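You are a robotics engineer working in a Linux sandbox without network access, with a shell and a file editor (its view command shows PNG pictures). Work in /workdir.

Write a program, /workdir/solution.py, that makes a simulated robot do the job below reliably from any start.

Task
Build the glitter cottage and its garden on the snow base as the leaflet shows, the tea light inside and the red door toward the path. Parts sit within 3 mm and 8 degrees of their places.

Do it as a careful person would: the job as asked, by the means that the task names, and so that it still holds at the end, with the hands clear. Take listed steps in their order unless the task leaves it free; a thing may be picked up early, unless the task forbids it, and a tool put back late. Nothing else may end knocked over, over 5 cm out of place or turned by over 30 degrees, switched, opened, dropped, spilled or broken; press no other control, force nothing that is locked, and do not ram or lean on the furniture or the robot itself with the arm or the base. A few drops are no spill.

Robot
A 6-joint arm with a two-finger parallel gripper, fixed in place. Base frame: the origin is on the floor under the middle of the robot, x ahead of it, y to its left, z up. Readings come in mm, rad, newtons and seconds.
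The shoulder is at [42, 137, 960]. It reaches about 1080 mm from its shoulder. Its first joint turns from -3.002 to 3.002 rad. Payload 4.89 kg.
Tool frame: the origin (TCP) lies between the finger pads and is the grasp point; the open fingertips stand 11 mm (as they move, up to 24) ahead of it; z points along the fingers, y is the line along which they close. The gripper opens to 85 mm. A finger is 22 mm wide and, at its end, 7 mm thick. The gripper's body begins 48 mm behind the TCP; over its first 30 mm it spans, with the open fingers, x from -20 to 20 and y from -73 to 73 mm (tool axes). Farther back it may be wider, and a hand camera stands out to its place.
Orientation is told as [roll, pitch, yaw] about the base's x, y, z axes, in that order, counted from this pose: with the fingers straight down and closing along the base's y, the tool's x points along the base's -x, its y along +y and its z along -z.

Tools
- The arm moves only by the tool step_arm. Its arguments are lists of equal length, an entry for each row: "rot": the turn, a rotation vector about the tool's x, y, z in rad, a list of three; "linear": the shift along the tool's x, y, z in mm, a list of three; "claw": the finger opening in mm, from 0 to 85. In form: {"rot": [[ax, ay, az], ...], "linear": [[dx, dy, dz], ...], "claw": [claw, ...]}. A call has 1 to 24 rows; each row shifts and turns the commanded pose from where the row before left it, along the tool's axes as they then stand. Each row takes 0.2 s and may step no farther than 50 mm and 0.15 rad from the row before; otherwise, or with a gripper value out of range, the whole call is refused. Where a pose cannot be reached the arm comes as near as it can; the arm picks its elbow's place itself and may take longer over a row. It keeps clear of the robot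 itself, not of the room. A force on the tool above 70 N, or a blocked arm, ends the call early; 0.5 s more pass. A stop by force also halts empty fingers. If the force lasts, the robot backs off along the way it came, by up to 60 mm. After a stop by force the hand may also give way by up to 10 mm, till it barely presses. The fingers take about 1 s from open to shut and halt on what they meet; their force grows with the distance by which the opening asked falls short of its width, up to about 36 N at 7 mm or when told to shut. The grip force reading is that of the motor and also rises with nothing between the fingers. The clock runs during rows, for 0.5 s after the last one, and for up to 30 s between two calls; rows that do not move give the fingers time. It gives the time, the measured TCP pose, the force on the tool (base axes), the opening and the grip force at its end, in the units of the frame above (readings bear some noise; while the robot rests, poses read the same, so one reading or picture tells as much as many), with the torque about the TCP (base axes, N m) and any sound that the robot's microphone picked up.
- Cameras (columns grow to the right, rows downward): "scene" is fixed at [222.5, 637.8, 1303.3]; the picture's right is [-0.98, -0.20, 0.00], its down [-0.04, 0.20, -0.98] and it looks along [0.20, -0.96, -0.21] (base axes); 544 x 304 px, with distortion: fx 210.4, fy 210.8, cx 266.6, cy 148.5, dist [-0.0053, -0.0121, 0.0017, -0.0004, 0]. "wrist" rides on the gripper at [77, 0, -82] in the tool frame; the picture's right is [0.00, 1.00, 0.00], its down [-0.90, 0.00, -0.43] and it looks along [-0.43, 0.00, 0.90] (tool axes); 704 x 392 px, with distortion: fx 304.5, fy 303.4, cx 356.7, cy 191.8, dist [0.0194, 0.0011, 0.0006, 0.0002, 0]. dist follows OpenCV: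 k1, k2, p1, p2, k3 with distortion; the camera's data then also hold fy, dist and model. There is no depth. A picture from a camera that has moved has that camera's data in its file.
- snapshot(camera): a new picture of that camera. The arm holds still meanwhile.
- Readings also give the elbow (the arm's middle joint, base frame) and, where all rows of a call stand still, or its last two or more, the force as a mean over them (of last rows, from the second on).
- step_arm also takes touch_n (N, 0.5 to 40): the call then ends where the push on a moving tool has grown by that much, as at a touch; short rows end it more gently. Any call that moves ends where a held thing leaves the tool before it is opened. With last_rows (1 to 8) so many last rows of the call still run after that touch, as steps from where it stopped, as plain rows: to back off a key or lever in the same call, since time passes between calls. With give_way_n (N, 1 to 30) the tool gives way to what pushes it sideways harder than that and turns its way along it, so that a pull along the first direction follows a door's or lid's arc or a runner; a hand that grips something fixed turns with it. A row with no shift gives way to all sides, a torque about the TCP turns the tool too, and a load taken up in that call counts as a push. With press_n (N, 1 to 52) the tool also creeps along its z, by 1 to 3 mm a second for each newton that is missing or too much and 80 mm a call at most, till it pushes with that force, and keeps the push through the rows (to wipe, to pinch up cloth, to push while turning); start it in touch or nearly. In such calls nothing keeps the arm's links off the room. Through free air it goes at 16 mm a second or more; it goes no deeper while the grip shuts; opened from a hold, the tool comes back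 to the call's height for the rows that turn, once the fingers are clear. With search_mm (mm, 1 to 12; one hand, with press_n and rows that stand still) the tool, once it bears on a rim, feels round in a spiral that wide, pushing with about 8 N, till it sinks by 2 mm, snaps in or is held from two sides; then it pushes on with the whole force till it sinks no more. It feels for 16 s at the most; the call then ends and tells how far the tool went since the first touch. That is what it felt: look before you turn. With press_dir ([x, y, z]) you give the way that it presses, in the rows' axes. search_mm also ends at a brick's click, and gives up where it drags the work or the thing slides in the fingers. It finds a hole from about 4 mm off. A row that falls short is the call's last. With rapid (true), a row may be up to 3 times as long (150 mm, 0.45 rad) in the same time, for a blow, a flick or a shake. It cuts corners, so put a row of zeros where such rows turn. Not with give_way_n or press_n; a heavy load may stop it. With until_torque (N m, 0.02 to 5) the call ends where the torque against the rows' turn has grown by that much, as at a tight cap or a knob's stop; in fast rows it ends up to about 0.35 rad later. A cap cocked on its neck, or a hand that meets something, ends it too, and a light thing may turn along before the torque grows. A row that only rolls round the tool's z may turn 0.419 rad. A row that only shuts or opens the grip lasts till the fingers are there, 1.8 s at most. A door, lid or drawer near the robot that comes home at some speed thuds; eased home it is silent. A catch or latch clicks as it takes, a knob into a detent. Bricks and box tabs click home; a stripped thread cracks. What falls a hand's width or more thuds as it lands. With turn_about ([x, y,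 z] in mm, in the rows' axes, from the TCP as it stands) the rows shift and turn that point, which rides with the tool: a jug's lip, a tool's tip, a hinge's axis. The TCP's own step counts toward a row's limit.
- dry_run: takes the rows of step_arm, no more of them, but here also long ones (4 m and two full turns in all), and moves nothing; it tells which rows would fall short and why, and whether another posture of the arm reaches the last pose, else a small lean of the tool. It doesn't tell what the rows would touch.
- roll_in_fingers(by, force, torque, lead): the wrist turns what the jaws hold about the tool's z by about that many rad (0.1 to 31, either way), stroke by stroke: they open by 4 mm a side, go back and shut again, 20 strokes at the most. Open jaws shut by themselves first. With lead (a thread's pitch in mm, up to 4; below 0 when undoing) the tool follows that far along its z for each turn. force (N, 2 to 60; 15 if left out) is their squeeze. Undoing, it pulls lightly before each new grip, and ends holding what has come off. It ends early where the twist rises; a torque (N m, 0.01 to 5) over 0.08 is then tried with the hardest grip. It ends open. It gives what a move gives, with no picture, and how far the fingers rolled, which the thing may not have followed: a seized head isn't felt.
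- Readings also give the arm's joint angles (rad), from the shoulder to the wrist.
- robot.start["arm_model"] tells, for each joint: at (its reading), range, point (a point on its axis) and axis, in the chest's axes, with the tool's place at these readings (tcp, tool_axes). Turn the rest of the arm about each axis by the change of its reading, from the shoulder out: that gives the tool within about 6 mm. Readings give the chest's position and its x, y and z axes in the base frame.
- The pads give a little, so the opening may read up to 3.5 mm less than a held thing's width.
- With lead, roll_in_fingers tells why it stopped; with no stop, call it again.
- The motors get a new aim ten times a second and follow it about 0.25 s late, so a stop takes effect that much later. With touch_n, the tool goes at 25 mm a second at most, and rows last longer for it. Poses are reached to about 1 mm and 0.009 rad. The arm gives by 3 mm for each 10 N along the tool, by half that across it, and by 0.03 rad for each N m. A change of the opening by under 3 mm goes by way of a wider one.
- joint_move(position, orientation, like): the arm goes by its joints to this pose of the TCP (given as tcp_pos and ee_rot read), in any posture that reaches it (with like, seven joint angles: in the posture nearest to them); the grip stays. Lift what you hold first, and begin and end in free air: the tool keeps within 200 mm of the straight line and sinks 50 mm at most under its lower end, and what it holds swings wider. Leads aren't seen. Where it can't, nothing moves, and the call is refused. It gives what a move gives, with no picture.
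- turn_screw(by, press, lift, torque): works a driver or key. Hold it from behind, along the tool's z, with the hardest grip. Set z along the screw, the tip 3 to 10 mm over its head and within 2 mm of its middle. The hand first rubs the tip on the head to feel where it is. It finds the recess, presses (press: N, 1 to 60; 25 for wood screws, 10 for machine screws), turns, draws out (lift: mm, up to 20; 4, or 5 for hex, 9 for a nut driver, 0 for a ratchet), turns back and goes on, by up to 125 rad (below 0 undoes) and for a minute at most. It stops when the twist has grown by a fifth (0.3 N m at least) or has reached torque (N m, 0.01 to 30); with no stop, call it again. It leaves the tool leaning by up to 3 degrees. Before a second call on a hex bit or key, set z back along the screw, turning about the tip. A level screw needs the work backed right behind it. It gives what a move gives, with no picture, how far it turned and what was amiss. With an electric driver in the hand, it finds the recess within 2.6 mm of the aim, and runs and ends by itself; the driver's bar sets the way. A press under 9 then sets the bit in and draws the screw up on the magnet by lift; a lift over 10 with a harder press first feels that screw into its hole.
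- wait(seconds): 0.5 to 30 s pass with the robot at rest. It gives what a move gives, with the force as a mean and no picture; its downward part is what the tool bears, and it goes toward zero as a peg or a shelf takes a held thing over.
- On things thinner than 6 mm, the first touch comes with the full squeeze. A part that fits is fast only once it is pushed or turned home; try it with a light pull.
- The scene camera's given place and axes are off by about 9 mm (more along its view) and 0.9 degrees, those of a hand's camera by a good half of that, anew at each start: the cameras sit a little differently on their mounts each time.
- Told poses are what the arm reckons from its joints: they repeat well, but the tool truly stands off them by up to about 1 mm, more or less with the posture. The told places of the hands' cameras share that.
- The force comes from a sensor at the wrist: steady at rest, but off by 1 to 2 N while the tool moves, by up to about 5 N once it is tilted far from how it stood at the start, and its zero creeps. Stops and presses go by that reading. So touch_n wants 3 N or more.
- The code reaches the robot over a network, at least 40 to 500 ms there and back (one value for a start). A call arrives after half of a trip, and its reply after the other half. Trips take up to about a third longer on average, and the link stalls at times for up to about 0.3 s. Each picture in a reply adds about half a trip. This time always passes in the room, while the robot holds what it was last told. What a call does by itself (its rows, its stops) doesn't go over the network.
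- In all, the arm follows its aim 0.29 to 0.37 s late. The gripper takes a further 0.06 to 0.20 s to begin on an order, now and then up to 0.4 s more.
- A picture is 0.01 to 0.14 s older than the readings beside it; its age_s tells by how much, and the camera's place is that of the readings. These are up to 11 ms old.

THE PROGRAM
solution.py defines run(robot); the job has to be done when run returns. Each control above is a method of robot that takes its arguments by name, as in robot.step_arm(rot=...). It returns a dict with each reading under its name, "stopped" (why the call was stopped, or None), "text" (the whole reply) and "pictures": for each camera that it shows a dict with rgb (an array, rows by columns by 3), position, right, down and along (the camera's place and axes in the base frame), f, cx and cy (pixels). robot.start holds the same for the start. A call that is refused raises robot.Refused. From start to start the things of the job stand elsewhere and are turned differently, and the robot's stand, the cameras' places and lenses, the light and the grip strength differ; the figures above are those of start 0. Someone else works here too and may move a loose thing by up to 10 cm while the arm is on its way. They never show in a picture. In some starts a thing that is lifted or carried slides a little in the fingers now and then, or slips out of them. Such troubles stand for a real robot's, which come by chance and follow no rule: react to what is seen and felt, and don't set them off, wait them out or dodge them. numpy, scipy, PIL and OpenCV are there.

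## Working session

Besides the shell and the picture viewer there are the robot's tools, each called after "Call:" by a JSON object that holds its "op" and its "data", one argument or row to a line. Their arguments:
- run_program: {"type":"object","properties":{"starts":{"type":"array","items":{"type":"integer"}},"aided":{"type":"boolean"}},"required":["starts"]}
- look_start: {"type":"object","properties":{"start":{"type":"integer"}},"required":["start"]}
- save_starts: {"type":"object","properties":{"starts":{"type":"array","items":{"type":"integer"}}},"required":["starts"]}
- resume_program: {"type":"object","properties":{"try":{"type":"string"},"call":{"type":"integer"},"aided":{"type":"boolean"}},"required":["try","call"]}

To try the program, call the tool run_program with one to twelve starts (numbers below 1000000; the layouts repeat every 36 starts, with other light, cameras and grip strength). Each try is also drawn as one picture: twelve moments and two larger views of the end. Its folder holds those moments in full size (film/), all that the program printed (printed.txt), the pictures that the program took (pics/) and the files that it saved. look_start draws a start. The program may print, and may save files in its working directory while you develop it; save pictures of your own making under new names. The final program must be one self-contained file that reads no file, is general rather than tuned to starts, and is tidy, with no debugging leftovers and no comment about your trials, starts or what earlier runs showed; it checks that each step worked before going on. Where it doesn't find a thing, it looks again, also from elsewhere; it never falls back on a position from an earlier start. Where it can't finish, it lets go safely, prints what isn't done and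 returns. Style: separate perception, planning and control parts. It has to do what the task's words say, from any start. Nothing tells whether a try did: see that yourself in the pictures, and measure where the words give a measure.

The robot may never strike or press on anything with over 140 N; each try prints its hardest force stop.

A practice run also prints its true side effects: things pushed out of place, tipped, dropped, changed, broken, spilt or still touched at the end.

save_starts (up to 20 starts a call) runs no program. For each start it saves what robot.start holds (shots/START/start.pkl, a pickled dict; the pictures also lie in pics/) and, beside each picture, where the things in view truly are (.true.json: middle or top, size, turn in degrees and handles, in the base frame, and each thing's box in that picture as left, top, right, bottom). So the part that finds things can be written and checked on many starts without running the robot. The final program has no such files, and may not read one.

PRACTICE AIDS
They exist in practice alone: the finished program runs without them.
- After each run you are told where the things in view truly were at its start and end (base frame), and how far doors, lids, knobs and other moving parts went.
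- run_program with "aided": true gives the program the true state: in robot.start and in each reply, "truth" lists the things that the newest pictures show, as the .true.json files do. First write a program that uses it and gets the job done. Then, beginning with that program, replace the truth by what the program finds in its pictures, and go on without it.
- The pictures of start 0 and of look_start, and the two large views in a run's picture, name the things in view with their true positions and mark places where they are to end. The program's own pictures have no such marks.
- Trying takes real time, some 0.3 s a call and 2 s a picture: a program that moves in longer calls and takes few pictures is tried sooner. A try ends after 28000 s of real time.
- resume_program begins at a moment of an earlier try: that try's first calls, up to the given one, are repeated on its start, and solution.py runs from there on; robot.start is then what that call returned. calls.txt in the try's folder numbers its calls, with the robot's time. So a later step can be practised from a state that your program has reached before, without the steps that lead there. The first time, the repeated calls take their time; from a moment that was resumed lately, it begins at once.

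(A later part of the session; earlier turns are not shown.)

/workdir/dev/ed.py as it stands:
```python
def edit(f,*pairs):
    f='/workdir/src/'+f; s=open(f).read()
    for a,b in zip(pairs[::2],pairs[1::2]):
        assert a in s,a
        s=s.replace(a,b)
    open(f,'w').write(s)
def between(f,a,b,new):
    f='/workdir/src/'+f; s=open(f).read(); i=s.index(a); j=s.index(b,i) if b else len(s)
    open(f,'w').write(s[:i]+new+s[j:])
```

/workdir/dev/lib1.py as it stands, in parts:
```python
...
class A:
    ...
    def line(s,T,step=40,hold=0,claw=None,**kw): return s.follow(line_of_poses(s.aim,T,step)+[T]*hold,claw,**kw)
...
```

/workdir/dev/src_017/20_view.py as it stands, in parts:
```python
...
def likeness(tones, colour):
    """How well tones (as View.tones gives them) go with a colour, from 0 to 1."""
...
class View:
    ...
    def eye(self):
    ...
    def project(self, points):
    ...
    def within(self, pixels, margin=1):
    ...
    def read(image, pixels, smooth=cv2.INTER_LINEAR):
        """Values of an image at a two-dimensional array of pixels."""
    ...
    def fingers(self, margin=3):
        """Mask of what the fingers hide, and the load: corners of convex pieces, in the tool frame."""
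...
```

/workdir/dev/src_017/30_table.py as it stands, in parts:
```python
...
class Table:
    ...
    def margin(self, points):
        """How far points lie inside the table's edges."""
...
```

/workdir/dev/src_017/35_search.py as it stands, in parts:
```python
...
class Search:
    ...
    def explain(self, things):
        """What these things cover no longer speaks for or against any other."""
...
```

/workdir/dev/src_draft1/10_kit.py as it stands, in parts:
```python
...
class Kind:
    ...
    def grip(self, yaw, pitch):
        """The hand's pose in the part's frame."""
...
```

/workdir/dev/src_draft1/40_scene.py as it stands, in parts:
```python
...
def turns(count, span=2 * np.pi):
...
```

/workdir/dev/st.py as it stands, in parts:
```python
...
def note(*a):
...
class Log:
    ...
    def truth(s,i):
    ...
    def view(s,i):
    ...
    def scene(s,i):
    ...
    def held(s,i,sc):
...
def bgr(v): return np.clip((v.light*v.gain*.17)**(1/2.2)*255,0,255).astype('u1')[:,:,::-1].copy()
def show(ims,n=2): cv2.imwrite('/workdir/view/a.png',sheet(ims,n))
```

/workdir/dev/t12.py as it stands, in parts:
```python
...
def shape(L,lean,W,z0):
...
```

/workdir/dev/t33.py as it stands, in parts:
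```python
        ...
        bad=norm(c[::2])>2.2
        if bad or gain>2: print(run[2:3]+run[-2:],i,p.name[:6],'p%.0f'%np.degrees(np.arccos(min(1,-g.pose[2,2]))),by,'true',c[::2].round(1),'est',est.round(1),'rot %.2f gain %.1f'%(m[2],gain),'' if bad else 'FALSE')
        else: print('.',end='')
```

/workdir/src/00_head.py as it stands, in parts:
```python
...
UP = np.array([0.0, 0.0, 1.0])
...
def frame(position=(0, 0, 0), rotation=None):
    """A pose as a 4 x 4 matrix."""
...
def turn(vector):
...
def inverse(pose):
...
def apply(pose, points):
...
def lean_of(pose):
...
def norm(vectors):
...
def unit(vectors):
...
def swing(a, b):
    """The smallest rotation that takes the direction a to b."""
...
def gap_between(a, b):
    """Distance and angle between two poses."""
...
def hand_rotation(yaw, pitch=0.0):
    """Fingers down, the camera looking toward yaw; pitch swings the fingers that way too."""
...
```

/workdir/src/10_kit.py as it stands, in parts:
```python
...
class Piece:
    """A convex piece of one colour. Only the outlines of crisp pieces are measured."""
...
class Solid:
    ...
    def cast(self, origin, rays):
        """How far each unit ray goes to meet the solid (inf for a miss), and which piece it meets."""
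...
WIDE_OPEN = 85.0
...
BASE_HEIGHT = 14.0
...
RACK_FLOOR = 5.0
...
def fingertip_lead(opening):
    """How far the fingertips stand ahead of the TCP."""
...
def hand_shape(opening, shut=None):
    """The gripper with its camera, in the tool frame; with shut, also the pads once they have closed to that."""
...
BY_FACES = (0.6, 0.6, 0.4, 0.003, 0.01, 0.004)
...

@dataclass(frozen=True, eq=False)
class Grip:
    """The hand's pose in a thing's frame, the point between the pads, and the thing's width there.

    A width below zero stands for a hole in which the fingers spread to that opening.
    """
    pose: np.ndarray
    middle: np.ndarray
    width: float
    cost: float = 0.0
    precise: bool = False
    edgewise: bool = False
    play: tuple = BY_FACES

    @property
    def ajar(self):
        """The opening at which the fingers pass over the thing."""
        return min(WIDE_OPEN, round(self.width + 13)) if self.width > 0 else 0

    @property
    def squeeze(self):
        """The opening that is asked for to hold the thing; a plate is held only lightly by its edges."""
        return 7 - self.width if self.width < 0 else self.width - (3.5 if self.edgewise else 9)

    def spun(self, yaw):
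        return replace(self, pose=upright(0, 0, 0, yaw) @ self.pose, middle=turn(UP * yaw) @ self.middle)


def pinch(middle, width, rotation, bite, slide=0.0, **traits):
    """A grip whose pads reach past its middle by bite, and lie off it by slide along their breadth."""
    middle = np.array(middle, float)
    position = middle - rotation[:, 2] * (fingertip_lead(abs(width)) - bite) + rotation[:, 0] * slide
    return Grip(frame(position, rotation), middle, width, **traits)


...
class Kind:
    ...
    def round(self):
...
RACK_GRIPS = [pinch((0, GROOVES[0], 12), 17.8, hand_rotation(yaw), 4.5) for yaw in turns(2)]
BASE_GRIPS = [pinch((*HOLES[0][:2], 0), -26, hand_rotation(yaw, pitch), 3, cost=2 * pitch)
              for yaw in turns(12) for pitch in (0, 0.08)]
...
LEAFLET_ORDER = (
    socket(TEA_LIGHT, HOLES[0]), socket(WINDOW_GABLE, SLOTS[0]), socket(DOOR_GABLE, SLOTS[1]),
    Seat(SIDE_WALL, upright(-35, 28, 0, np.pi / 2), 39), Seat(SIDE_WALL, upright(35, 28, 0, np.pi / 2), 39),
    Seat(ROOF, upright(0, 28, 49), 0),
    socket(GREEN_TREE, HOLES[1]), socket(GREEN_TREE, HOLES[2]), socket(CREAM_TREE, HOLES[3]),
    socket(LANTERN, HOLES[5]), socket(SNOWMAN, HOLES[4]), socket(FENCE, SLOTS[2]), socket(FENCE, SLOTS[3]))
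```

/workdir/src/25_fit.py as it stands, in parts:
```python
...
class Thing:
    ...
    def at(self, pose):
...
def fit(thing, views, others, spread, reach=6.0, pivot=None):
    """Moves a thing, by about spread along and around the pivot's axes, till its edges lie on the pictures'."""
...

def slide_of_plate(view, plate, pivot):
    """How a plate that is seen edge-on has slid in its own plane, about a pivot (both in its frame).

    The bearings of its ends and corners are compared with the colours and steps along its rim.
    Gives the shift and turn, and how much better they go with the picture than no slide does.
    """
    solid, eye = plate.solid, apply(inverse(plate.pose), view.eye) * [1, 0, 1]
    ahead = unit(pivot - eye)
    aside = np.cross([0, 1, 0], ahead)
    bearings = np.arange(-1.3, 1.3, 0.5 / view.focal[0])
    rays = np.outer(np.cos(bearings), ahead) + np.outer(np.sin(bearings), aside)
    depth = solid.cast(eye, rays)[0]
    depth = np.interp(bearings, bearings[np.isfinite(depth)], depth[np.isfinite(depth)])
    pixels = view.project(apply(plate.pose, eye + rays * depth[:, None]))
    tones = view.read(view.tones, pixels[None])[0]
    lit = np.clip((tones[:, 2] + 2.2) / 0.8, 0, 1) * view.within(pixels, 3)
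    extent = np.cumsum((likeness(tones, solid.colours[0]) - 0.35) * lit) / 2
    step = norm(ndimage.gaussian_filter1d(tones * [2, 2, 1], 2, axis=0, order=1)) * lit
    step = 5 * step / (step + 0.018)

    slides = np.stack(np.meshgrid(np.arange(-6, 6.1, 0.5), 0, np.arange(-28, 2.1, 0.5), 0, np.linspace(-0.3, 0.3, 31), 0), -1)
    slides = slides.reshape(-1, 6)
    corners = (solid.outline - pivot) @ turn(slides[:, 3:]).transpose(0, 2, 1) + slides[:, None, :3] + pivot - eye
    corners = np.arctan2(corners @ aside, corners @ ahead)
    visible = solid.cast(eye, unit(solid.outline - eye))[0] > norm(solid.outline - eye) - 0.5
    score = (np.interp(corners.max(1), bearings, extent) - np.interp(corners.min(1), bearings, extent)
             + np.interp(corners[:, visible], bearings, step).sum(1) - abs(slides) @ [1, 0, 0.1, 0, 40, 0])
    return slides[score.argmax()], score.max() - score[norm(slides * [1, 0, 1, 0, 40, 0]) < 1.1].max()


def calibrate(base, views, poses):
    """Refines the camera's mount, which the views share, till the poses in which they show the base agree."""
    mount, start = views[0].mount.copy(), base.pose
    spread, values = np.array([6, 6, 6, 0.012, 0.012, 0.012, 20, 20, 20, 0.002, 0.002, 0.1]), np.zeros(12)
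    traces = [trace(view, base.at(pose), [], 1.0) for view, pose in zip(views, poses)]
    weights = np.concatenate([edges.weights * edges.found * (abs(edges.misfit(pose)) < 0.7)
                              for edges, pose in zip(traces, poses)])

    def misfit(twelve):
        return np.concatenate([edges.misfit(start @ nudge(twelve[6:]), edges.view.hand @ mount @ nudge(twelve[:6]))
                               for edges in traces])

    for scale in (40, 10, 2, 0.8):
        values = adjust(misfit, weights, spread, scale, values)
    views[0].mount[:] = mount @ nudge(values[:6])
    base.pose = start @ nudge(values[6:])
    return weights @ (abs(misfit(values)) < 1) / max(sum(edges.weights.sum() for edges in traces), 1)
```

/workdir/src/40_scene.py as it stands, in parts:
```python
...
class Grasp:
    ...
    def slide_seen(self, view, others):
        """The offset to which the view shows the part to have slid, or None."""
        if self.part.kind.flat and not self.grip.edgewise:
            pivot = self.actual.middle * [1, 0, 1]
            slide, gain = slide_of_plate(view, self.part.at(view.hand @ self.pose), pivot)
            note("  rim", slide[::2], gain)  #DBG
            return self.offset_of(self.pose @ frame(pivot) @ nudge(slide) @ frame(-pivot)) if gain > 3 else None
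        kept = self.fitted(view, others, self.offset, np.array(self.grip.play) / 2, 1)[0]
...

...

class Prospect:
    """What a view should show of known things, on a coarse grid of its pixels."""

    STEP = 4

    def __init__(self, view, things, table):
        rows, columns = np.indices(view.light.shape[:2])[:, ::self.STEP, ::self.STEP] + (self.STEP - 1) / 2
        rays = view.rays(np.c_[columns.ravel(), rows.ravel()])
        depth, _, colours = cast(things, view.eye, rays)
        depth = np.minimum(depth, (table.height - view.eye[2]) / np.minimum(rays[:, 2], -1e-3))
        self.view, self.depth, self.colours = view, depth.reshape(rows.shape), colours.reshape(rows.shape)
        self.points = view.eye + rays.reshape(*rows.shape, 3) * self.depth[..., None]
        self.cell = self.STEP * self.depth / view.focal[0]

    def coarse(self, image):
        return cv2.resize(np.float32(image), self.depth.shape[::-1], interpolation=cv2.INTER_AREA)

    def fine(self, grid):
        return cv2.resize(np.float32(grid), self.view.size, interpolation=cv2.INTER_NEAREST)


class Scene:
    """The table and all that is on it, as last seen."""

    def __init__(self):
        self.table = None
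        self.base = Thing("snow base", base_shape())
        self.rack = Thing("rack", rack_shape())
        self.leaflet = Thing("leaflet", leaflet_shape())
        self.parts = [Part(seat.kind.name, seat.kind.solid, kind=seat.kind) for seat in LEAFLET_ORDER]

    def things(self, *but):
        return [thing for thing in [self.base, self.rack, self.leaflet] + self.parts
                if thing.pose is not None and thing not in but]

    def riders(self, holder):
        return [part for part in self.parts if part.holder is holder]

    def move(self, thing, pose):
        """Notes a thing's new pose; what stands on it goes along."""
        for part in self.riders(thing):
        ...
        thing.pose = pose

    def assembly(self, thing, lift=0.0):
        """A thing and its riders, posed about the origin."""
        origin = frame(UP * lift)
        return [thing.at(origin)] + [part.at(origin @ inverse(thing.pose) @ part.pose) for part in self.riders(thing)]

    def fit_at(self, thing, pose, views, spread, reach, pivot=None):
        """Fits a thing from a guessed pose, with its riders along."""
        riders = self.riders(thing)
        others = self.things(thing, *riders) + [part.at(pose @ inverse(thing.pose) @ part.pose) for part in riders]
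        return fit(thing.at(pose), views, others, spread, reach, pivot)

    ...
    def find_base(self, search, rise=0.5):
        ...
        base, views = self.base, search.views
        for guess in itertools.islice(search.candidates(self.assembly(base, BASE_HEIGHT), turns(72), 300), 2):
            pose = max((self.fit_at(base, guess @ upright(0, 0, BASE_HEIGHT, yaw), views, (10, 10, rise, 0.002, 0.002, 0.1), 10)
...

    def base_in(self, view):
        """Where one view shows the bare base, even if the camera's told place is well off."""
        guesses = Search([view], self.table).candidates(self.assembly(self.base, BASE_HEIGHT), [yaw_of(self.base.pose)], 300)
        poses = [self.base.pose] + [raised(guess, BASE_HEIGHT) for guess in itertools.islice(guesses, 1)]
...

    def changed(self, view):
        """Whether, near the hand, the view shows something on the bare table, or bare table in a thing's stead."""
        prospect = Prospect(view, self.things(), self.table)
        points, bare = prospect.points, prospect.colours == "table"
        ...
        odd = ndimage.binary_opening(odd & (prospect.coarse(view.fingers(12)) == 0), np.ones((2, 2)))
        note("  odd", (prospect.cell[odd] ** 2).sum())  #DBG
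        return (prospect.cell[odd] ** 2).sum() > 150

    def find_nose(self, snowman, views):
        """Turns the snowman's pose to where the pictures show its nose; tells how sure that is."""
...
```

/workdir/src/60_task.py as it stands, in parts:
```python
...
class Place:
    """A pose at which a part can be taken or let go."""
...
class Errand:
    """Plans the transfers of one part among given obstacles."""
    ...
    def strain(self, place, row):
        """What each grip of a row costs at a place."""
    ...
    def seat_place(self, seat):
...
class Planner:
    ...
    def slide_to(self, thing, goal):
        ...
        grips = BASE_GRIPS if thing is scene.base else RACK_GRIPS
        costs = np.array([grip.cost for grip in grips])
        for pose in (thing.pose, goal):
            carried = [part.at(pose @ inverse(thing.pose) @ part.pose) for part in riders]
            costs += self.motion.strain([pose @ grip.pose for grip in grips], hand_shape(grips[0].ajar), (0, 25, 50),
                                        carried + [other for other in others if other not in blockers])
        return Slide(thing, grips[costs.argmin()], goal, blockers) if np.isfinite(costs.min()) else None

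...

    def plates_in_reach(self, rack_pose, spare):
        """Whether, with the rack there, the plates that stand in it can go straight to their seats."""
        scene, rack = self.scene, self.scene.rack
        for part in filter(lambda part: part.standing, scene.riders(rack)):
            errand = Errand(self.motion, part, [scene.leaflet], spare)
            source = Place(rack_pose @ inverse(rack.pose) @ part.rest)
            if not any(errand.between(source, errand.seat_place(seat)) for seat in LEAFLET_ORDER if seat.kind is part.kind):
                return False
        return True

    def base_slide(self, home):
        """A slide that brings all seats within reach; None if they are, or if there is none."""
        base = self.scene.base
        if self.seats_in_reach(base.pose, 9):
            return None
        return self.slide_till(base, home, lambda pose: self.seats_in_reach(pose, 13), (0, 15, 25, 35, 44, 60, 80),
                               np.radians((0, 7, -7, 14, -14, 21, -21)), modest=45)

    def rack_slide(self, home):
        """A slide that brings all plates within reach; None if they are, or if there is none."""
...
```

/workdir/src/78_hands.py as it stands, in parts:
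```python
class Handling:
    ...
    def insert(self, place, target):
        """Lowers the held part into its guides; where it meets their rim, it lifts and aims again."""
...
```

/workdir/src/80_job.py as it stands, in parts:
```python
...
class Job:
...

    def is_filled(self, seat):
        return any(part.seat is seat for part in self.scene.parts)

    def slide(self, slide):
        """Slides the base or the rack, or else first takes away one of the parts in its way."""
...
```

```bash
cd /workdir/dev && python - <<'E'
from ed import *
edit('25_fit.py','''    step = 5 * step / (step + 0.018)
''','''    step = 5 * step / (step + 0.018)
    pads = view.project(apply(view.hand, [(11, 0, fingertip_lead(3) - back) for back in (0, 30)]))
    shaded = (pixels[:, 1] > pads[0, 1]) & (pixels[:, 1] < pads[1, 1])
    step[shaded] = np.median(step[lit > 0.5]) if lit.max() > 0.5 else 0
''')
E
sed -i 's/if bad or gain>2: print/if (gain>3)!=(norm(c[::2])>1.7) and (gain>3 or bad) or norm(est-c[::2])>3 and gain>3: print/' t33.py
timeout 550 python t33.py 018_start{0,3,12,16,35} 017_start{8,16,24} | cut -c1-200 | head -50
```

```text
..........................................................8t3 352 fence p0 put true [0.  0.3] est [ -1.1 -22.5] rot 0.14 gain 3.1 FALSE
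..................812 163 door g p10 pick true [ 0.4 -0.3] est [  1.5 -13.5] rot 0.00 gain 7.4 FALSE
812 165 door g p10 pick true [-0.6  0. ] est [  1. -12.] rot 0.00 gain 7.0 FALSE
812 186 door g p10 pick true [-0.7 -0.3] est [  1. -12.] rot 0.00 gain 8.2 FALSE
812 188 door g p10 pick true [-0.5 -0.6] est [  1. -12.] rot 0.00 gain 6.9 FALSE
812 207 door g p10 pick true [-0.4 -0.3] est [  1. -12.] rot 0.00 gain 8.7 FALSE
812 209 door g p10 pick true [-0.7  0. ] est [  1.  -12.5] rot 0.00 gain 5.6 FALSE
812 229 door g p10 pick true [-0.5 -0. ] est [  1.  -11.5] rot 0.00 gain 6.0 FALSE
812 231 door g p10 pick true [-0.3 -0.4] est [  1.  -11.5] rot 0.00 gain 5.7 FALSE
.................................................835 170 door g p20 pick true [-0.9 -0.2] est [-4.2  0. ] rot 0.02 gain 3.1 FALSE
835 172 door g p20 pick true [-1.1  0.2] est [-0.8  1. ] rot -0.02 gain 4.7 FALSE
835 174 door g p20 put true [-1.   0.2] est [0.  1.5] rot 0.00 gain 4.4 FALSE
...............................................................................................................................................................716 167 window p40 pick true [ -1.8 -20.1
.....716 185 window p40 put true [  0.5 -19.6] est [  0.5 -13.5] rot 0.00 gain 10.5 
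716 188 window p40 surv true [ -3.2 -20.8] est [  0.  -19.5] rot 0.00 gain 16.8 
.716 192 window p40 surv true [ -3.5 -20.7] est [  0.  -20.5] rot 0.00 gain 12.7 
716 194 window p40 surv true [ -3.  -20.1] est [  0.  -20.5] rot 0.00 gain 16.3 
716 197 window p40 put true [ -3.2 -20.3] est [  0. -13.] rot 0.00 gain 12.3 
716 199 window p40 line true [ -2.1 -20.8] est [  0.  -11.5] rot 0.00 gain 9.5 
716 204 window p40 surv true [ -3.9 -20.3] est [  0.  -21.5] rot 0.00 gain 18.1 
716 206 window p40 surv true [ -3.1 -20.7] est [  0. -21.] rot 0.00 gain 19.4 
716 208 window p40 surv true [ -3.3 -21. ] est [  0.  -21.5] rot 0.00 gain 12.2 
716 210 window p40 surv true [ -3.5 -20.2] est [  0. -21.] rot 0.00 gain 16.4 
716 213 window p40 put true [ -3.4 -20.8] est [  0.  -12.5] rot 0.00 gain 10.5 
716 216 window p40 surv true [ -3.7 -21.1] est [  0. -21.] rot 0.00 gain 15.0 
716 218 window p40 surv true [ -3.5 -20.6] est [  0. -21.] rot 0.00 gain 19.1 
716 220 window p40 surv true [ -3.8 -20.8] est [  0.  -20.5] rot 0.00 gain 13.7 
716 222 window p40 surv true [ -3.6 -20.2] est [  0.  -20.5] rot 0.00 gain 16.3 
716 225 window p40 put true [ -3.8 -21.1] est [ -0.5 -11.5] rot 0.00 gain 12.6 
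716 227 window p40 line true [ -2.4 -20.9] est [ -0.7 -12. ] rot 0.02 gain 9.6 
....716 241 window p40 put true [ -1.5 -24.1] est [  0.  -13.5] rot 0.00 gain 13.1 
....716 253 window p40 put true [ -5.8 -27.1] est [  0.  -12.5] rot 0.00 gain 9.2 
..716 262 window p40 surv true [ -1.4 -25.8] est [  0. -23.] rot 0.00 gain 12.5 
.716 267 window p40 put true [ -0.6 -25.5] est [  0.  -13.5] rot 0.00 gain 10.6 
............................................................................
```

```bash
cd /workdir/dev && cat > t34.py <<'E'
from st import *
import inspect
src=open('/workdir/src/25_fit.py').read(); a=src.index('def slide_of_plate'); b=src.index('def calibrate')
exec(src[a:b].replace('    return slides[score','    globals()["D"]=locals()\n    return slides[score'))
ims=[]
for a in sys.argv[1:]:
    run,i=a.split(':'); L=Log(run); i=int(i)
    v=L.view(i); sc=L.scene(i); p,g,pose=L.held(i,sc)
    m,gain=slide_of_plate(v,p.at(v.hand@pose),g.middle*[1,0,1]); im=np.full((980,330,3),255,'u1')
    im[:,:100]=np.clip(1.5*cv2.resize(bgr(v)[:,328:368],None,fx=2.5,fy=2.5,interpolation=cv2.INTER_CUBIC),0,255)
    y=(D['pixels'][:,1]+.5)*2.5
    for val,col in ((np.gradient(D['extent'])*2*100+160,(255,0,0)),(D['step']*20+230,(0,0,255)),(D['lit']*20+100,(0,150,0))): cv2.polylines(im,[np.c_[val,y].astype('i4')],False,col)
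    cv2.line(im,(160,0),(160,980),(0,0,0))
    for k,x0,col in ((norm(D['slides']).argmin(),0,(0,255,0)),(D['score'].argmax(),70,(0,255,255))):
        c=D['corners'][k]
        for q in list(c[D['visible']])+[c.min(),c.max()]:
            yy=int(np.interp(q,D['bearings'],y)); cv2.line(im,(x0,yy),(x0+30,yy),col)
    print(a,m,gain); ims.append(im)
show(ims,len(ims))
E
timeout 100 python t34.py 018_start12:163 018_start3:352 018_start35:170 018_start35:174
```

```text
018_start12:163 [  1.5   0.  -13.5   0.    0.    0. ] 7.425445447198555
018_start3:352 [-0.5  0.   1.   0.   0.   0. ] 0.33321036847037533
018_start35:170 [-3.5   0.    0.    0.    0.02  0.  ] 3.0745995317289214
018_start35:174 [ 0.5   0.    0.    0.   -0.04  0.  ] 2.2593178361005926
```

View /workdir/view/a.png

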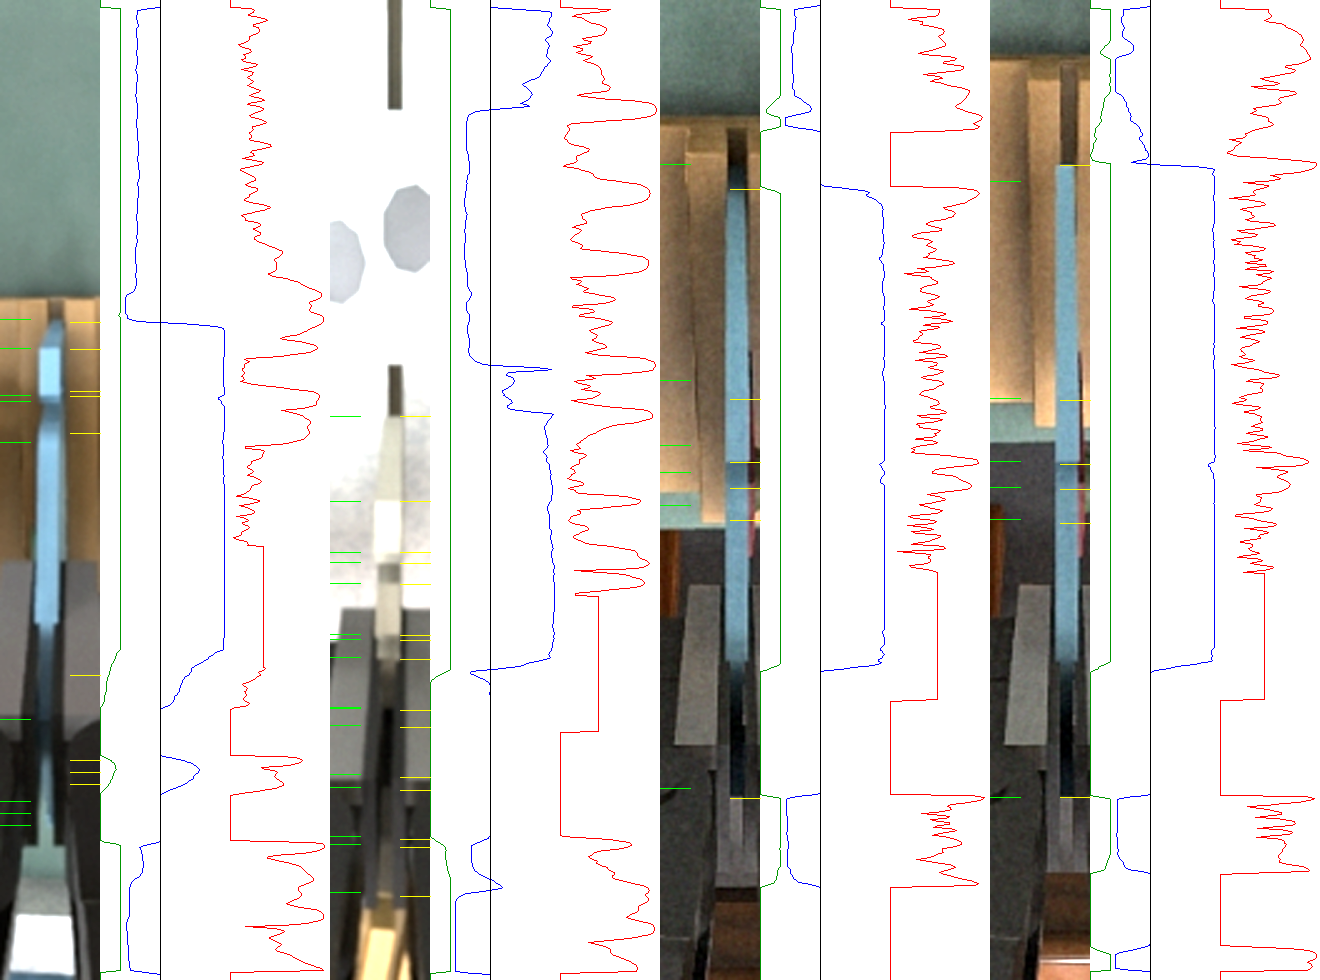

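```bash
cd /workdir/dev && python - <<'E'
from ed import *
between('25_fit.py','    step = norm(ndimage.gaussian_filter1d(tones','\n    slides = ','''    step = norm(ndimage.gaussian_filter1d(tones * [2, 2, 1], 2, axis=0, order=1))
    grain = np.average(np.minimum(step, 0.02), weights=lit + 1e-6)
    step = 6 * lit * np.maximum(step / (step + 2 * grain) - 0.35, -0.1)
''')
E
sed -i 's/ or norm(est-c\[::2\])>3 and gain>3:/ or norm(est-c[::2])>3 and gain>3 and c[2]>-15:/; s/else: print(.\..,end=..)/else: N[int(gain>3)].append(gain)/; s/^if __name__==.__main__.:/N=[[],[]]\nif __name__=="__main__":/' t33.py; echo "  print(len(N[0]),np.sort(N[0])[-12:],len(N[1]),np.sort(N[1])[:12])" >> t33.py
timeout 550 python t33.py 018_start{0,3,12,16,35} 017_start{8,16,24} | cut -c1-200 | head -30
```

```text
812 207 door g p10 pick true [-0.4 -0.3] est [  1.  -11.5] rot 0.00 gain 3.1 FALSE
835 170 door g p20 pick true [-0.9 -0.2] est [-2.5  0.5] rot 0.00 gain 3.0 FALSE
835 172 door g p20 pick true [-1.1  0.2] est [-0.3  1. ] rot -0.02 gain 4.4 FALSE
835 174 door g p20 put true [-1.   0.2] est [-0.3  1. ] rot -0.02 gain 3.3 FALSE
835 179 door g p20 line true [-1.6 -0.2] est [-0.3  1. ] rot -0.02 gain 3.2 FALSE
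835 183 door g p20 line true [-1.4 -0.1] est [-0.3  1. ] rot -0.02 gain 3.4 FALSE
835 187 door g p20 line true [-1.3 -0. ] est [-0.3  1. ] rot -0.02 gain 4.5 FALSE
835 201 door g p20 line true [-1.  -0.3] est [-0.3  1. ] rot -0.02 gain 3.0 FALSE
7t8 893 fence p0 surv true [-0.2 -1.5] est [ 0.  -2.5] rot 0.00 gain 8.8 FALSE
7t8 895 fence p0 surv true [ 0.1 -1.1] est [ 0.2 -2. ] rot -0.02 gain 6.0 FALSE
7t8 897 fence p0 surv true [-0.1 -1.4] est [ 0.2 -2. ] rot -0.02 gain 9.4 FALSE
7t8 899 fence p0 put true [-0.3 -1. ] est [ 0.  -2.5] rot 0.00 gain 5.6 FALSE
7t8 901 fence p0 line true [ 0.1 -1.1] est [-0.5 -2. ] rot 0.00 gain 6.5 FALSE
7t8 908 fence p0 line true [ 0.3 -1.2] est [ 0.  -2.5] rot 0.00 gain 9.1 FALSE
7t8 930 fence p0 line true [ 0.1 -1.6] est [ 0.  -2.5] rot 0.00 gain 9.3 FALSE
7t8 942 fence p0 line true [ 0.4 -1.4] est [-0.5 -2. ] rot 0.00 gain 8.7 FALSE
7t8 957 fence p0 line true [ 0.1 -1.1] est [ 0.  -2.5] rot 0.00 gain 6.9 FALSE
7t8 961 fence p0 line true [ 0.1 -1.2] est [ 0.  -2.5] rot 0.00 gain 5.8 FALSE
7t8 970 fence p0 line true [ 0.6 -1.4] est [-0.5 -2. ] rot 0.00 gain 7.6 FALSE
7t8 976 fence p0 line true [-0.3 -1.4] est [-0.5 -2. ] rot 0.00 gain 7.6 FALSE
7t8 980 fence p0 line true [-0.4 -1.5] est [-0.5 -2. ] rot 0.00 gain 6.5 FALSE
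7t8 987 fence p0 line true [-0.6 -1.4] est [ 0.  -2.5] rot 0.00 gain 6.8 FALSE
7t8 991 fence p0 line true [-0.1 -1.4] est [ 0.  -2.5] rot 0.00 gain 8.6 FALSE
289 [1.35 1.36 1.42 1.47 1.6  1.67 1.74 1.79 1.89 1.93 2.27 2.71] 99 [3.92 4.06 4.26 4.66 5.2  6.   6.09 6.13 6.28 6.52 6.71 6.74]
```

```bash
cd /workdir/dev && python - <<'E'
from ed import *
edit('25_fit.py','abs(slides) @ [1, 0, 0.1, 0, 40, 0]','abs(slides) @ [1, 0, 0.2, 0, 40, 0]')
E
cat > t35.py <<'E'
from st import *
src=open('/workdir/src/40_scene.py').read(); exec(src.replace('        note("  odd"','        globals()["D"]=locals()\n        note("  odd"'))
ims=[]
for a in sys.argv[1:]:
    run,i=a.split(':'); L=Log(run); i=int(i)
    v=L.view(i); sc=L.scene(i); sc.changed(v); im=bgr(v); m=D['prospect'].fine(D['odd'])>0; im[m]=im[m]//2+np.array([0,0,127],'u1'); ims.append(im)
show(ims)
E
timeout 100 python t35.py 018_start12:66 018_start0:31 018_start6:28 018_start12:88
```

```text
Traceback (most recent call last):
  File "/workdir/dev/t35.py", line 6, in <module>
    v=L.view(i); sc=L.scene(i); sc.changed(v); im=bgr(v); m=D['prospect'].fine(D['odd'])>0; im[m]=im[m]//2+np.array([0,0,127],'u1'); ims.append(im)
                                                            ^
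NameError: name 'D' is not defined
```

View /workdir/view/a.png

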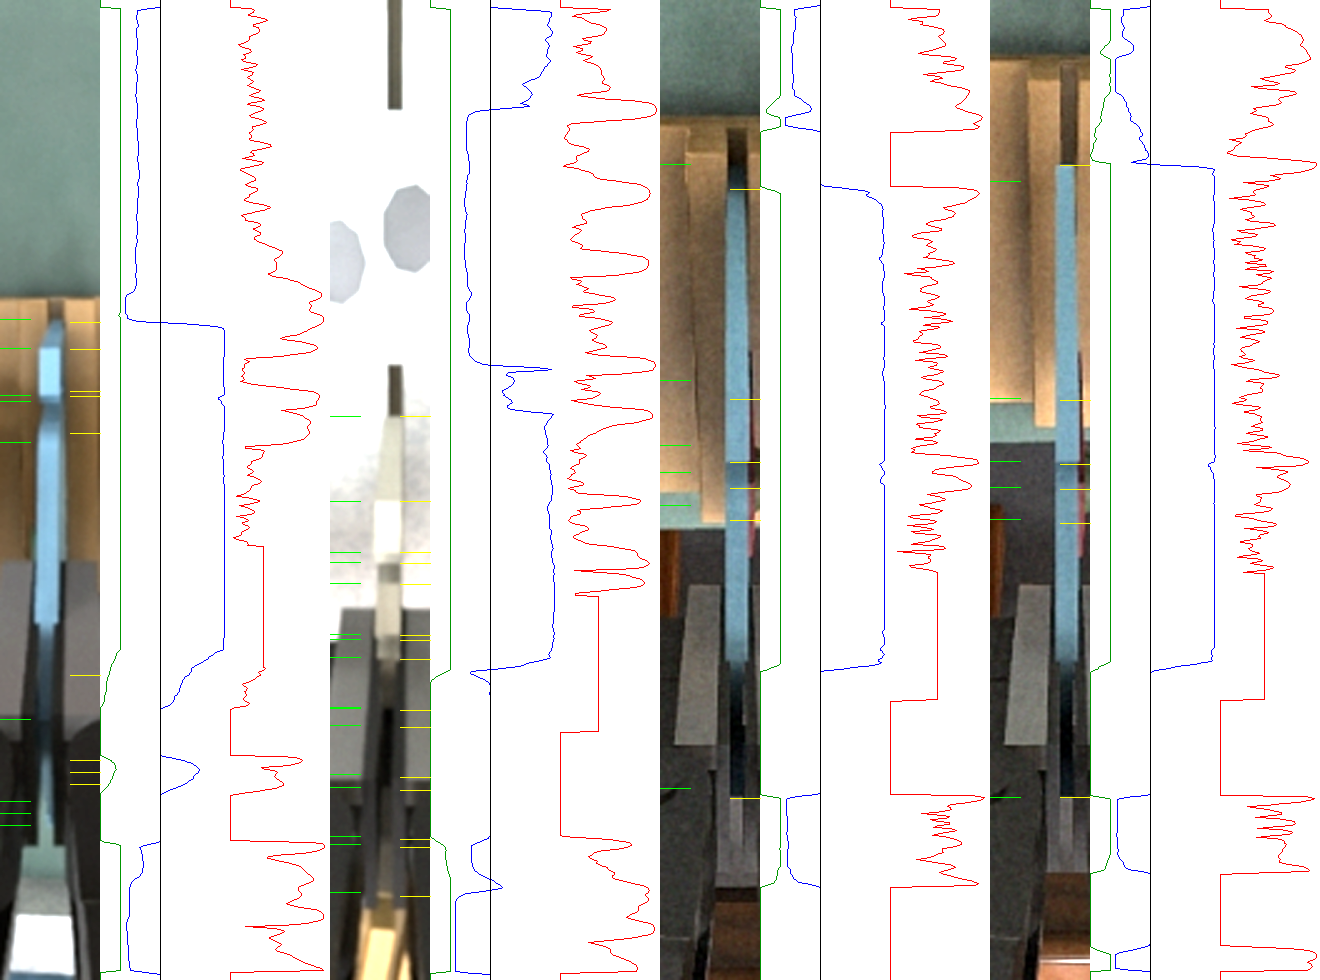

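```bash
cd /workdir/dev && sed -i 's/; exec(src.replace(\(.*\)))$/; import st; exec(src.replace(\1),st.__dict__)/; s/m=D\[/D=st.D; m=D[/' t35.py && timeout 100 python t35.py 018_start12:66 018_start0:31 018_start6:28 018_start12:88
```

```text
(no output)
```

View /workdir/view/a.png

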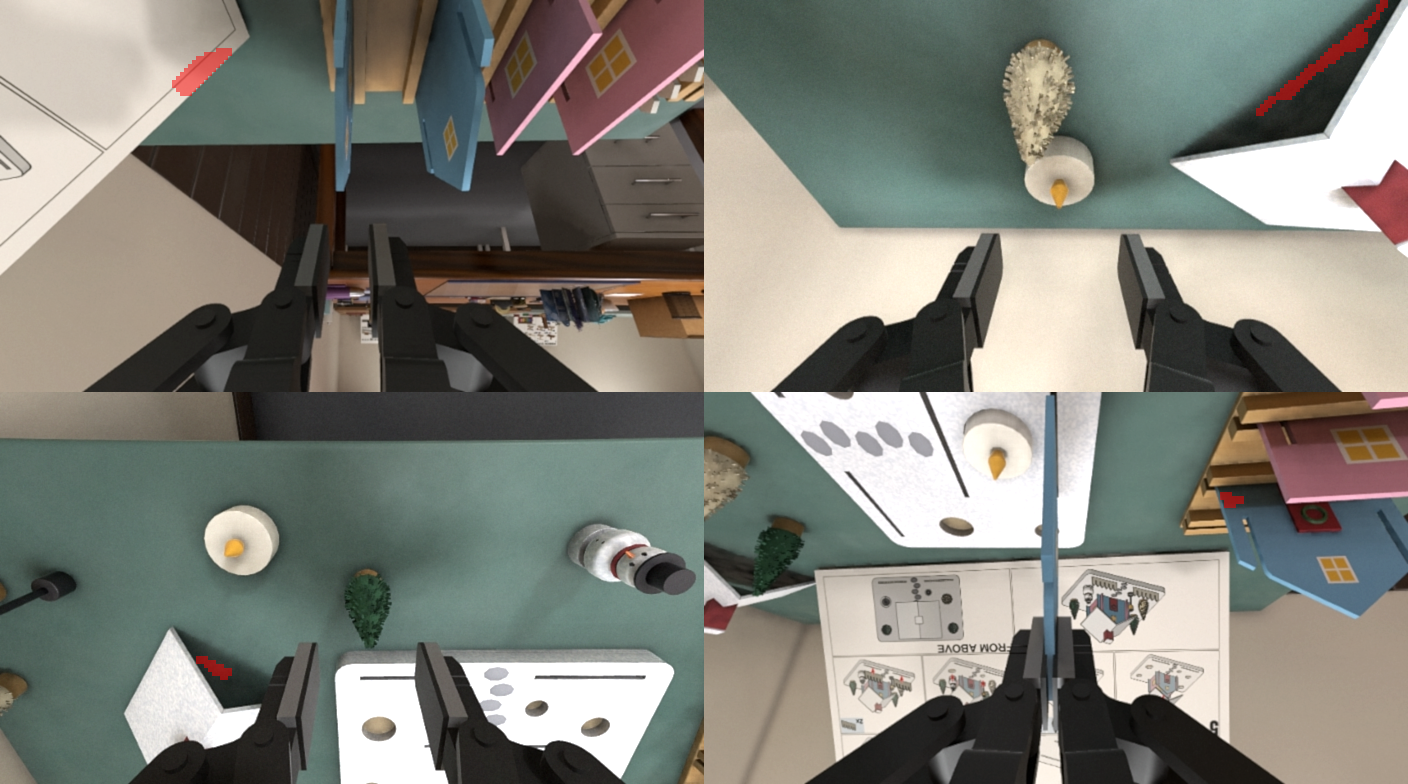

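```bash
cd /workdir/dev && cp -r ../src src_018 && python - <<'E'
from ed import *
between('10_kit.py','    """The hand\'s pose in a thing\'s frame, the point','    def spun(self, yaw)','''    """The hand's pose in a thing's frame, the point between the pads, and the thing's width there."""
    pose: np.ndarray
    middle: np.ndarray
    width: float
    cost: float = 0.0
    slack: float = 13.0
    precise: bool = False
    edgewise: bool = False
    play: tuple = BY_FACES

    @property
    def ajar(self):
        """The opening at which the fingers pass over the thing."""
        return min(WIDE_OPEN, round(self.width + self.slack))

    @property
    def squeeze(self):
        """The opening that is asked for to hold the thing; a plate is held only lightly by its edges."""
        return self.width - (3.5 if self.edgewise else 9)

''')
edit('10_kit.py','fingertip_lead(abs(width))','fingertip_lead(width)')
between('10_kit.py','BASE_GRIPS = ','\n\n@dataclass','''# One finger goes into an empty socket, the other over the edge.
BASE_GRIPS = [pinch(middle, width, hand_rotation(yaw + flip), 5, slack=7, edgewise=True) for flip in turns(2)
              for middle, width, yaw in (((98.4, -20, 0), 23.3, np.pi / 2), ((0, 61.4, 0), 37.2, 0))]
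''')
edit('60_task.py','''        costs = np.array([grip.cost for grip in grips])
        for pose in (thing.pose, goal):
            carried = [part.at(pose @ inverse(thing.pose) @ part.pose) for part in riders]
            costs += self.motion.strain([pose @ grip.pose for grip in grips], hand_shape(grips[0].ajar), (0, 25, 50),
                                        carried + [other for other in others if other not in blockers])
''','''        costs = np.zeros(len(grips))
        for pose in (thing.pose, goal):
            obstacles = scene.assembly(thing, pose)[1:] + [other for other in others if other not in blockers]
            costs += [self.motion.strain([pose @ grip.pose], hand_shape(grip.ajar), (0, 25, 50), obstacles)[0] for grip in grips]
''')
between('60_task.py','    def plates_in_reach','    def base_slide','''    def plates_in_reach(self, rack_pose, spare):
        """Whether, with the rack there, the plates that stand in it can go straight to their seats, each in its turn."""
        scene, rack = self.scene, self.scene.rack
        waiting = dict(zip(scene.riders(rack), scene.assembly(rack, rack_pose)[1:]))

        def in_reach(part, seat):
            others = [plate for other, plate in waiting.items() if other is not part]
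            errand = Errand(self.motion, part, [scene.leaflet, rack.at(rack_pose)] + others, spare)
            return errand.between(Place(rack_pose @ inverse(rack.pose) @ part.rest), errand.seat_place(seat))

        for seat in filter(lambda seat: not scene.is_filled(seat), LEAFLET_ORDER):
            parts = [part for part in waiting if part.kind is seat.kind and part.standing]
            taken = next((part for part in parts if in_reach(part, seat)), None)
            if parts and not taken:
                return False
            waiting.pop(taken, None)
        return True

''')
edit('40_scene.py','''    def assembly(self, thing, lift=0.0):
        """A thing and its riders, posed about the origin."""
        origin = frame(UP * lift)
        return [thing.at(origin)] + [part.at(origin @ inverse(thing.pose) @ part.pose) for part in self.riders(thing)]
''','''    def assembly(self, thing, pose):
        """A thing and its riders as they would stand with the thing at this pose."""
        return [thing.at(pose)] + [part.at(pose @ inverse(thing.pose) @ part.pose) for part in self.riders(thing)]
''','''        riders = self.riders(thing)
        others = self.things(thing, *riders) + [part.at(pose @ inverse(thing.pose) @ part.pose) for part in riders]
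''','''        others = self.things(thing, *self.riders(thing)) + self.assembly(thing, pose)[1:]
''','self.assembly(base, BASE_HEIGHT)','self.assembly(base, frame(UP * BASE_HEIGHT))','self.assembly(self.base, BASE_HEIGHT)','[self.base.at(frame(UP * BASE_HEIGHT))]',
'''    def move(self, thing, pose):''','''    def is_filled(self, seat):
        return any(part.seat is seat and part.home for part in self.parts)

    def move(self, thing, pose):''','gain > 3 else','gain > 3.5 else')
E
cd /workdir; grep -h "seated" runs/018*/notes.txt | awk '{gsub(/[()|]/,""); print $3,$4,$5,$6,$7,$8}' > /tmp/s.txt; grep -h -B1 "seated" runs/018*/notes.txt | grep refit | awk '{gsub(/[()|]/,""); n=$3; if($4 ~ /^[a-z]/) n=$3$4; print n, $(NF-7),$(NF-6),$(NF-5),$(NF-4),$(NF-3),$(NF-2),$(NF-1)}' | python -c "
import sys,numpy as np,collections
np.set_printoptions(precision=1,suppress=True,linewidth=200)
D=collections.defaultdict(list)
for l in sys.stdin:
    w=l.split(); D[w[0]].append(list(map(float,w[1:])))
for k,v in D.items():
    v=np.array(v); print(k,len(v),'absmax',abs(v[:,:6]).max(0),'z',v[:,2].min(),v[:,2].max(),'support',v[:,6].min())"
```

```text
tealight 6 absmax [ 0.3  0.5  0.7 12.   4.   1. ] z -0.67 0.17 support 0.9
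windowgable 5 absmax [ 0.2  0.2  0.4 29.   5.   6. ] z -0.44 0.13 support 0.41
doorgable 9 absmax [ 2.2  1.7  0.5 26.   9.  29. ] z -0.52 0.33 support 0.5
sidewall 8 absmax [ 0.3  0.4  1.4  3.  20.   9. ] z -0.9 1.45 support 0.96
roof 4 absmax [0.5 0.7 0.1 4.  6.  4. ] z -0.12 0.06 support 0.71
greentree 9 absmax [ 0.5  0.5  2.3 32.  41.   2. ] z 0.26 2.27 support 0.61
creamtree 4 absmax [ 1.   0.7  1.6 13.  28.   3. ] z 0.45 1.65 support 0.68
lantern 4 absmax [0.4 0.2 0.8 2.  4.  0. ] z -0.02 0.76 support 0.84
snowman 4 absmax [0.4 0.1 0.3 1.  7.  2. ] z 0.02 0.33 support 0.82
fence 8 absmax [0.2 0.3 0.5 7.  7.  4. ] z -0.11 0.48 support 0.87
```

```bash
cd /workdir/dev && python - <<'E'
from ed import *
between('40_scene.py','class Prospect:','class Scene:','')
open('/workdir/src/37_hunt.py','w').write('''

class Prospect:
    """What a view should show of known things, on a coarse grid of its pixels."""

    STEP = 4

    def __init__(self, view, things, table):
        rows, columns = np.indices(view.light.shape[:2])[:, ::self.STEP, ::self.STEP] + (self.STEP - 1) / 2
        rays = view.rays(np.c_[columns.ravel(), rows.ravel()])
        depth, _, colours = cast(things, view.eye, rays)
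        depth = np.minimum(depth, (table.height - view.eye[2]) / np.minimum(rays[:, 2], -1e-3))
        self.view, self.depth, self.colours = view, depth.reshape(rows.shape), colours.reshape(rows.shape)
        self.points = view.eye + rays.reshape(*rows.shape, 3) * self.depth[..., None]
        self.cell = self.STEP * self.depth / view.focal[0]
        self.unknown = (ndimage.binary_dilation(self.colours == "paper", iterations=4)
                        | (self.colours == "table") & (table.margin(self.points) < 10))

    def coarse(self, image):
        return cv2.resize(np.float32(image), self.depth.shape[::-1], interpolation=cv2.INTER_AREA)

    def fine(self, grid):
        return cv2.resize(np.float32(grid), self.view.size, interpolation=cv2.INTER_NEAREST)

    def novelty(self, colours):
        """For each of these colours: how much better each pixel goes with it than with what is expected there."""
        tones, expected = self.view.tones, np.maximum(self.fine(self.unknown), 0.3)
        for name in set(self.colours.ravel()):
            near = self.fine(ndimage.binary_dilation(self.colours == name))
            expected = np.maximum(expected, near * likeness(tones, name))
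        return np.stack([(likeness(tones, name) - expected) * ~self.view.fingers() for name in colours])


class Hunt:
    """Finds a part that may lie any way up, by what the views show and the known things do not explain."""

    def __init__(self, part, views, others, table, floor):
        self.part, self.views, self.others, self.table, self.floor = part, views, others, table, floor
        points, normals, colours = part.solid.skin
        names, numbers, counts = np.unique(colours, return_inverse=True, return_counts=True)
        shares = np.cumsum((colours != "shade") / counts[numbers] ** 0.4)
        pick = np.searchsorted(shares, (np.arange(240) + 0.5) / 240 * shares[-1])
        self.points, self.normals, self.numbers = points[pick] - part.solid.centre, normals[pick], numbers[pick]
        self.prospects = [Prospect(view, others, table) for view in views]
        self.maps = [prospect.novelty(names) for prospect in self.prospects]
        self.random = np.random.default_rng(0)

    def seeds(self):
        """Yields points around which the views agree on something new in the part's colours, the likeliest first."""
        axes = [np.arange(-half, half, 4) for half in self.table.half] + [np.arange(4, 130, 8)]
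        grid = apply(self.table.pose, np.stack(np.meshgrid(*axes, indexing="ij"), -1))
        shares, votes = np.bincount(self.numbers, minlength=len(self.maps[0])) ** 0.3, np.zeros(grid.shape[:3])
        for view, prospect, maps in zip(self.views, self.prospects, self.maps):
            pixels = view.project(grid).reshape(len(grid), -1, 2)
            new = np.float32(np.max(np.maximum(maps, 0) * shares[:, None, None], axis=0))
            free = view.read(prospect.fine(prospect.depth), pixels) > norm(grid - view.eye).reshape(len(grid), -1) - 6
            votes += (view.read(new, pixels) * free * view.within(pixels)).reshape(votes.shape)
        votes = ndimage.gaussian_filter(votes ** 2, (2, 2, 0.5)) / (1 + axes[2] / 100)
        while votes.max() > 0.02:
            seed = grid[np.unravel_index(votes.argmax(), votes.shape)]
            yield seed
            votes[norm((grid - seed)[..., :2]) < 55] = 0

    def clearance(self, rotations, middles):
        """How far the part is above the table, the base or the rack, for each rotation and place of its middle."""
        points = self.points @ rotations.transpose(0, 2, 1) + middles[:, None]
        return (points[..., 2] - self.floor(points)).min(1)

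    def merit(self, rotations, middles, stride=1):
        """How much that is new the part explains, for each rotation and place of its middle."""
        points = self.points[::stride] @ rotations.transpose(0, 2, 1) + middles[:, None]
        normals = self.normals[::stride] @ rotations.transpose(0, 2, 1)
        total = 0.0
        for view, prospect, maps in zip(self.views, self.prospects, self.maps):
            rays, pixels = points - view.eye, view.project(points)
            columns, rows = np.moveaxis(np.clip(pixels.round().astype(int), 0, view.size - 1), -1, 0)
            distance = norm(rays)
            seen = view.within(pixels) & (distance < prospect.depth[rows // prospect.STEP, columns // prospect.STEP] + 6)
            facing = np.maximum(-(normals * rays).sum(-1) / distance, 0)
            total += 4 * (seen * facing * maps[self.numbers[::stride], rows, columns]).mean(1) / len(self.views)
        clearance = self.clearance(rotations, middles)
        return total - 0.02 * np.maximum(-clearance - 1, 0) - 0.003 * np.maximum(clearance - 2, 0)

    def guesses(self, seed, count=6000):
        """Rotations and middles near a seed: half of them lie on a face of the part's hull, the rest anyhow."""
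        random, solid = self.random, self.part.solid
        faces = Piece(solid.corners, "shade", False).planes[:, :3]
        lying = np.array([swing(unit(face + 1e-4), -UP) for face in faces[random.integers(len(faces), size=200)]])
        lying[:60 * self.part.kind.flat] = turn(np.outer(np.arange(60) % 2 - 0.5, [np.pi, 0, 0]))[:60 * self.part.kind.flat]
        lying = turn(np.outer(random.uniform(0, 2 * np.pi, count // 2), UP)) @ lying[np.arange(count // 2) % len(lying)]
        rotations = np.vstack([lying, Rotation.from_quat(random.normal(size=(count // 2, 4))).as_matrix()])
        middles = seed + random.normal(size=(count, 3)) * [1, 1, 0.3] * (4 + solid.radius / 5)
        dropped = random.random(count) < 0.75
        middles[:, 2] -= dropped * self.clearance(rotations, middles)
        return rotations, middles

    def poses(self, seed):
        """Likely poses near a seed: the best of many guesses, each improved by ever smaller random steps."""
        rotations, middles = self.guesses(seed)
        merits = self.merit(rotations, middles, 4)
        for index, step in enumerate(8 * 0.85 ** np.arange(16)):
            best = np.argsort(-merits)[:max(6, round(64 * 0.8 ** index))]
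            steps = self.random.normal(size=(len(best), 40, 6)) * (self.random.random((len(best), 40, 6)) < 0.5) * step
            steps[:, 0] = 0
            rotations = turn(steps[..., 3:].reshape(-1, 3) * 1.5 / self.part.solid.radius) @ rotations[best].repeat(40, 0)
            middles = steps[..., :3].reshape(-1, 3) + middles[best].repeat(40, 0)
            merits = self.merit(rotations, middles, 2 if index < 6 else 1)
            winners = merits.reshape(-1, 40).argmax(1) + 40 * np.arange(len(best))
            rotations, middles, merits = rotations[winners], middles[winners], merits[winners]
        return [frame(middles[i] - rotations[i] @ self.part.solid.centre, rotations[i]) for i in np.argsort(-merits)]

    def rated(self, pose):
        """A pose fitted to the pictures' edges, and how well it then goes with edges and colours."""
        middle = frame(apply(pose, self.part.solid.centre))
        result = fit(self.part.at(pose), self.views, self.others, (4, 4, 3, 0.1, 0.1, 0.1), 4, middle)
        merit = self.merit(result.pose[None, :3, :3], apply(result.pose, self.part.solid.centre)[None])[0]
        note("   hunted", apply(result.pose, self.part.solid.centre), np.degrees(lean_of(result.pose)), result.support, result.amount, merit)  #DBG
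        return result.pose, result.support + min(merit, 8 * merit)

    def best(self, seed, likely=()):
        """The best pose near a seed and its rating. The likeliest is also tried turned over, as it looks much alike."""
        poses, centre = self.poses(seed), frame(self.part.solid.centre)
        poses = [pose for index, pose in enumerate(poses) if all(gap_between(pose, other)[0] > 4 for other in poses[:index])]
        best = max((self.rated(pose) for pose in poses[:3] + list(likely)), key=lambda rated: rated[1])
        flips = [best[0] @ centre @ frame(rotation=turn(axis * np.pi)) @ inverse(centre) for axis in np.eye(3)]
        return max([best] + [self.rated(pose) for pose in flips[:3 * self.part.kind.flat]], key=lambda rated: rated[1])
''')
between('40_scene.py','    def changed(self, view):','    def find_nose','''    def floor(self, points):
        """The height of the table, the base or the rack's floor under points."""
        heights = np.full(points.shape[:-1], self.table.height)
        for thing, top in ((self.base, 0), (self.rack, RACK_FLOOR)):
            inside = (abs(apply(inverse(thing.pose), points)[..., :2]) < thing.solid.high[:2] - 2).all(-1)
            heights[inside] = thing.pose[2, 3] + top
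        return heights

    def hunt(self, part, views):
        return Hunt(part, views, self.things(part), self.table, self.floor)

    def changed(self, view):
        """Whether, near the hand, the view shows something on the bare table, or bare table in a thing's stead."""
        prospect = Prospect(view, self.things(), self.table)
        points, bare = prospect.points, prospect.colours == "table"
        covered = ~bare & (prospect.colours != "shade")
        green = likeness(prospect.coarse(view.tones), "table")
        odd = np.where(bare, (ndimage.distance_transform_edt(bare) * prospect.cell > 10) & (green < 0.1),
                       (ndimage.distance_transform_edt(covered) * prospect.cell > 7) & (green > 0.6))
        odd &= (norm((points - view.hand[:3, 3])[..., :2]) < 140) & (self.table.margin(points) > 25) & ~prospect.unknown
        odd = ndimage.binary_opening(odd & (prospect.coarse(view.fingers(12)) == 0), np.ones((2, 2)))
        note("  odd", (prospect.cell[odd] ** 2).sum())  #DBG
        return (prospect.cell[odd] ** 2).sum() > 150

''')
E
python - <<'E'
import sys; sys.path.insert(0,'/workdir/dev')
from st import *
for run in ('017_start16','017_start8','017_start24'):
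    L=Log(run); S=[i for i in sorted(L.S) if L.S[i]['by'][-1]=='survey']; last=None
    for i in S[1::4]:
        o=[(t['name'][-6:],[int(x) for x in t['centre']],t['tilt']) for t in L.truth(i) if t.get('tilt',0)>12 and 'leaf' not in t['name'] and t['centre'][2]<860]
        if o and o!=last and not L.S[i]['grasp']: print(run,i,o)
        last=o
E
```

```text
017_start16 272 [(' gable', [802, 197, 762], 84)]
017_start16 356 [(' gable', [802, 195, 762], 84)]
017_start16 397 [(' gable', [801, 195, 762], 84)]
017_start16 458 [(' gable', [801, 195, 762], 84), ('e wall', [946, 51, 784], 49)]
017_start8 407 [(' gable', [474, 51, 2], 90)]
```

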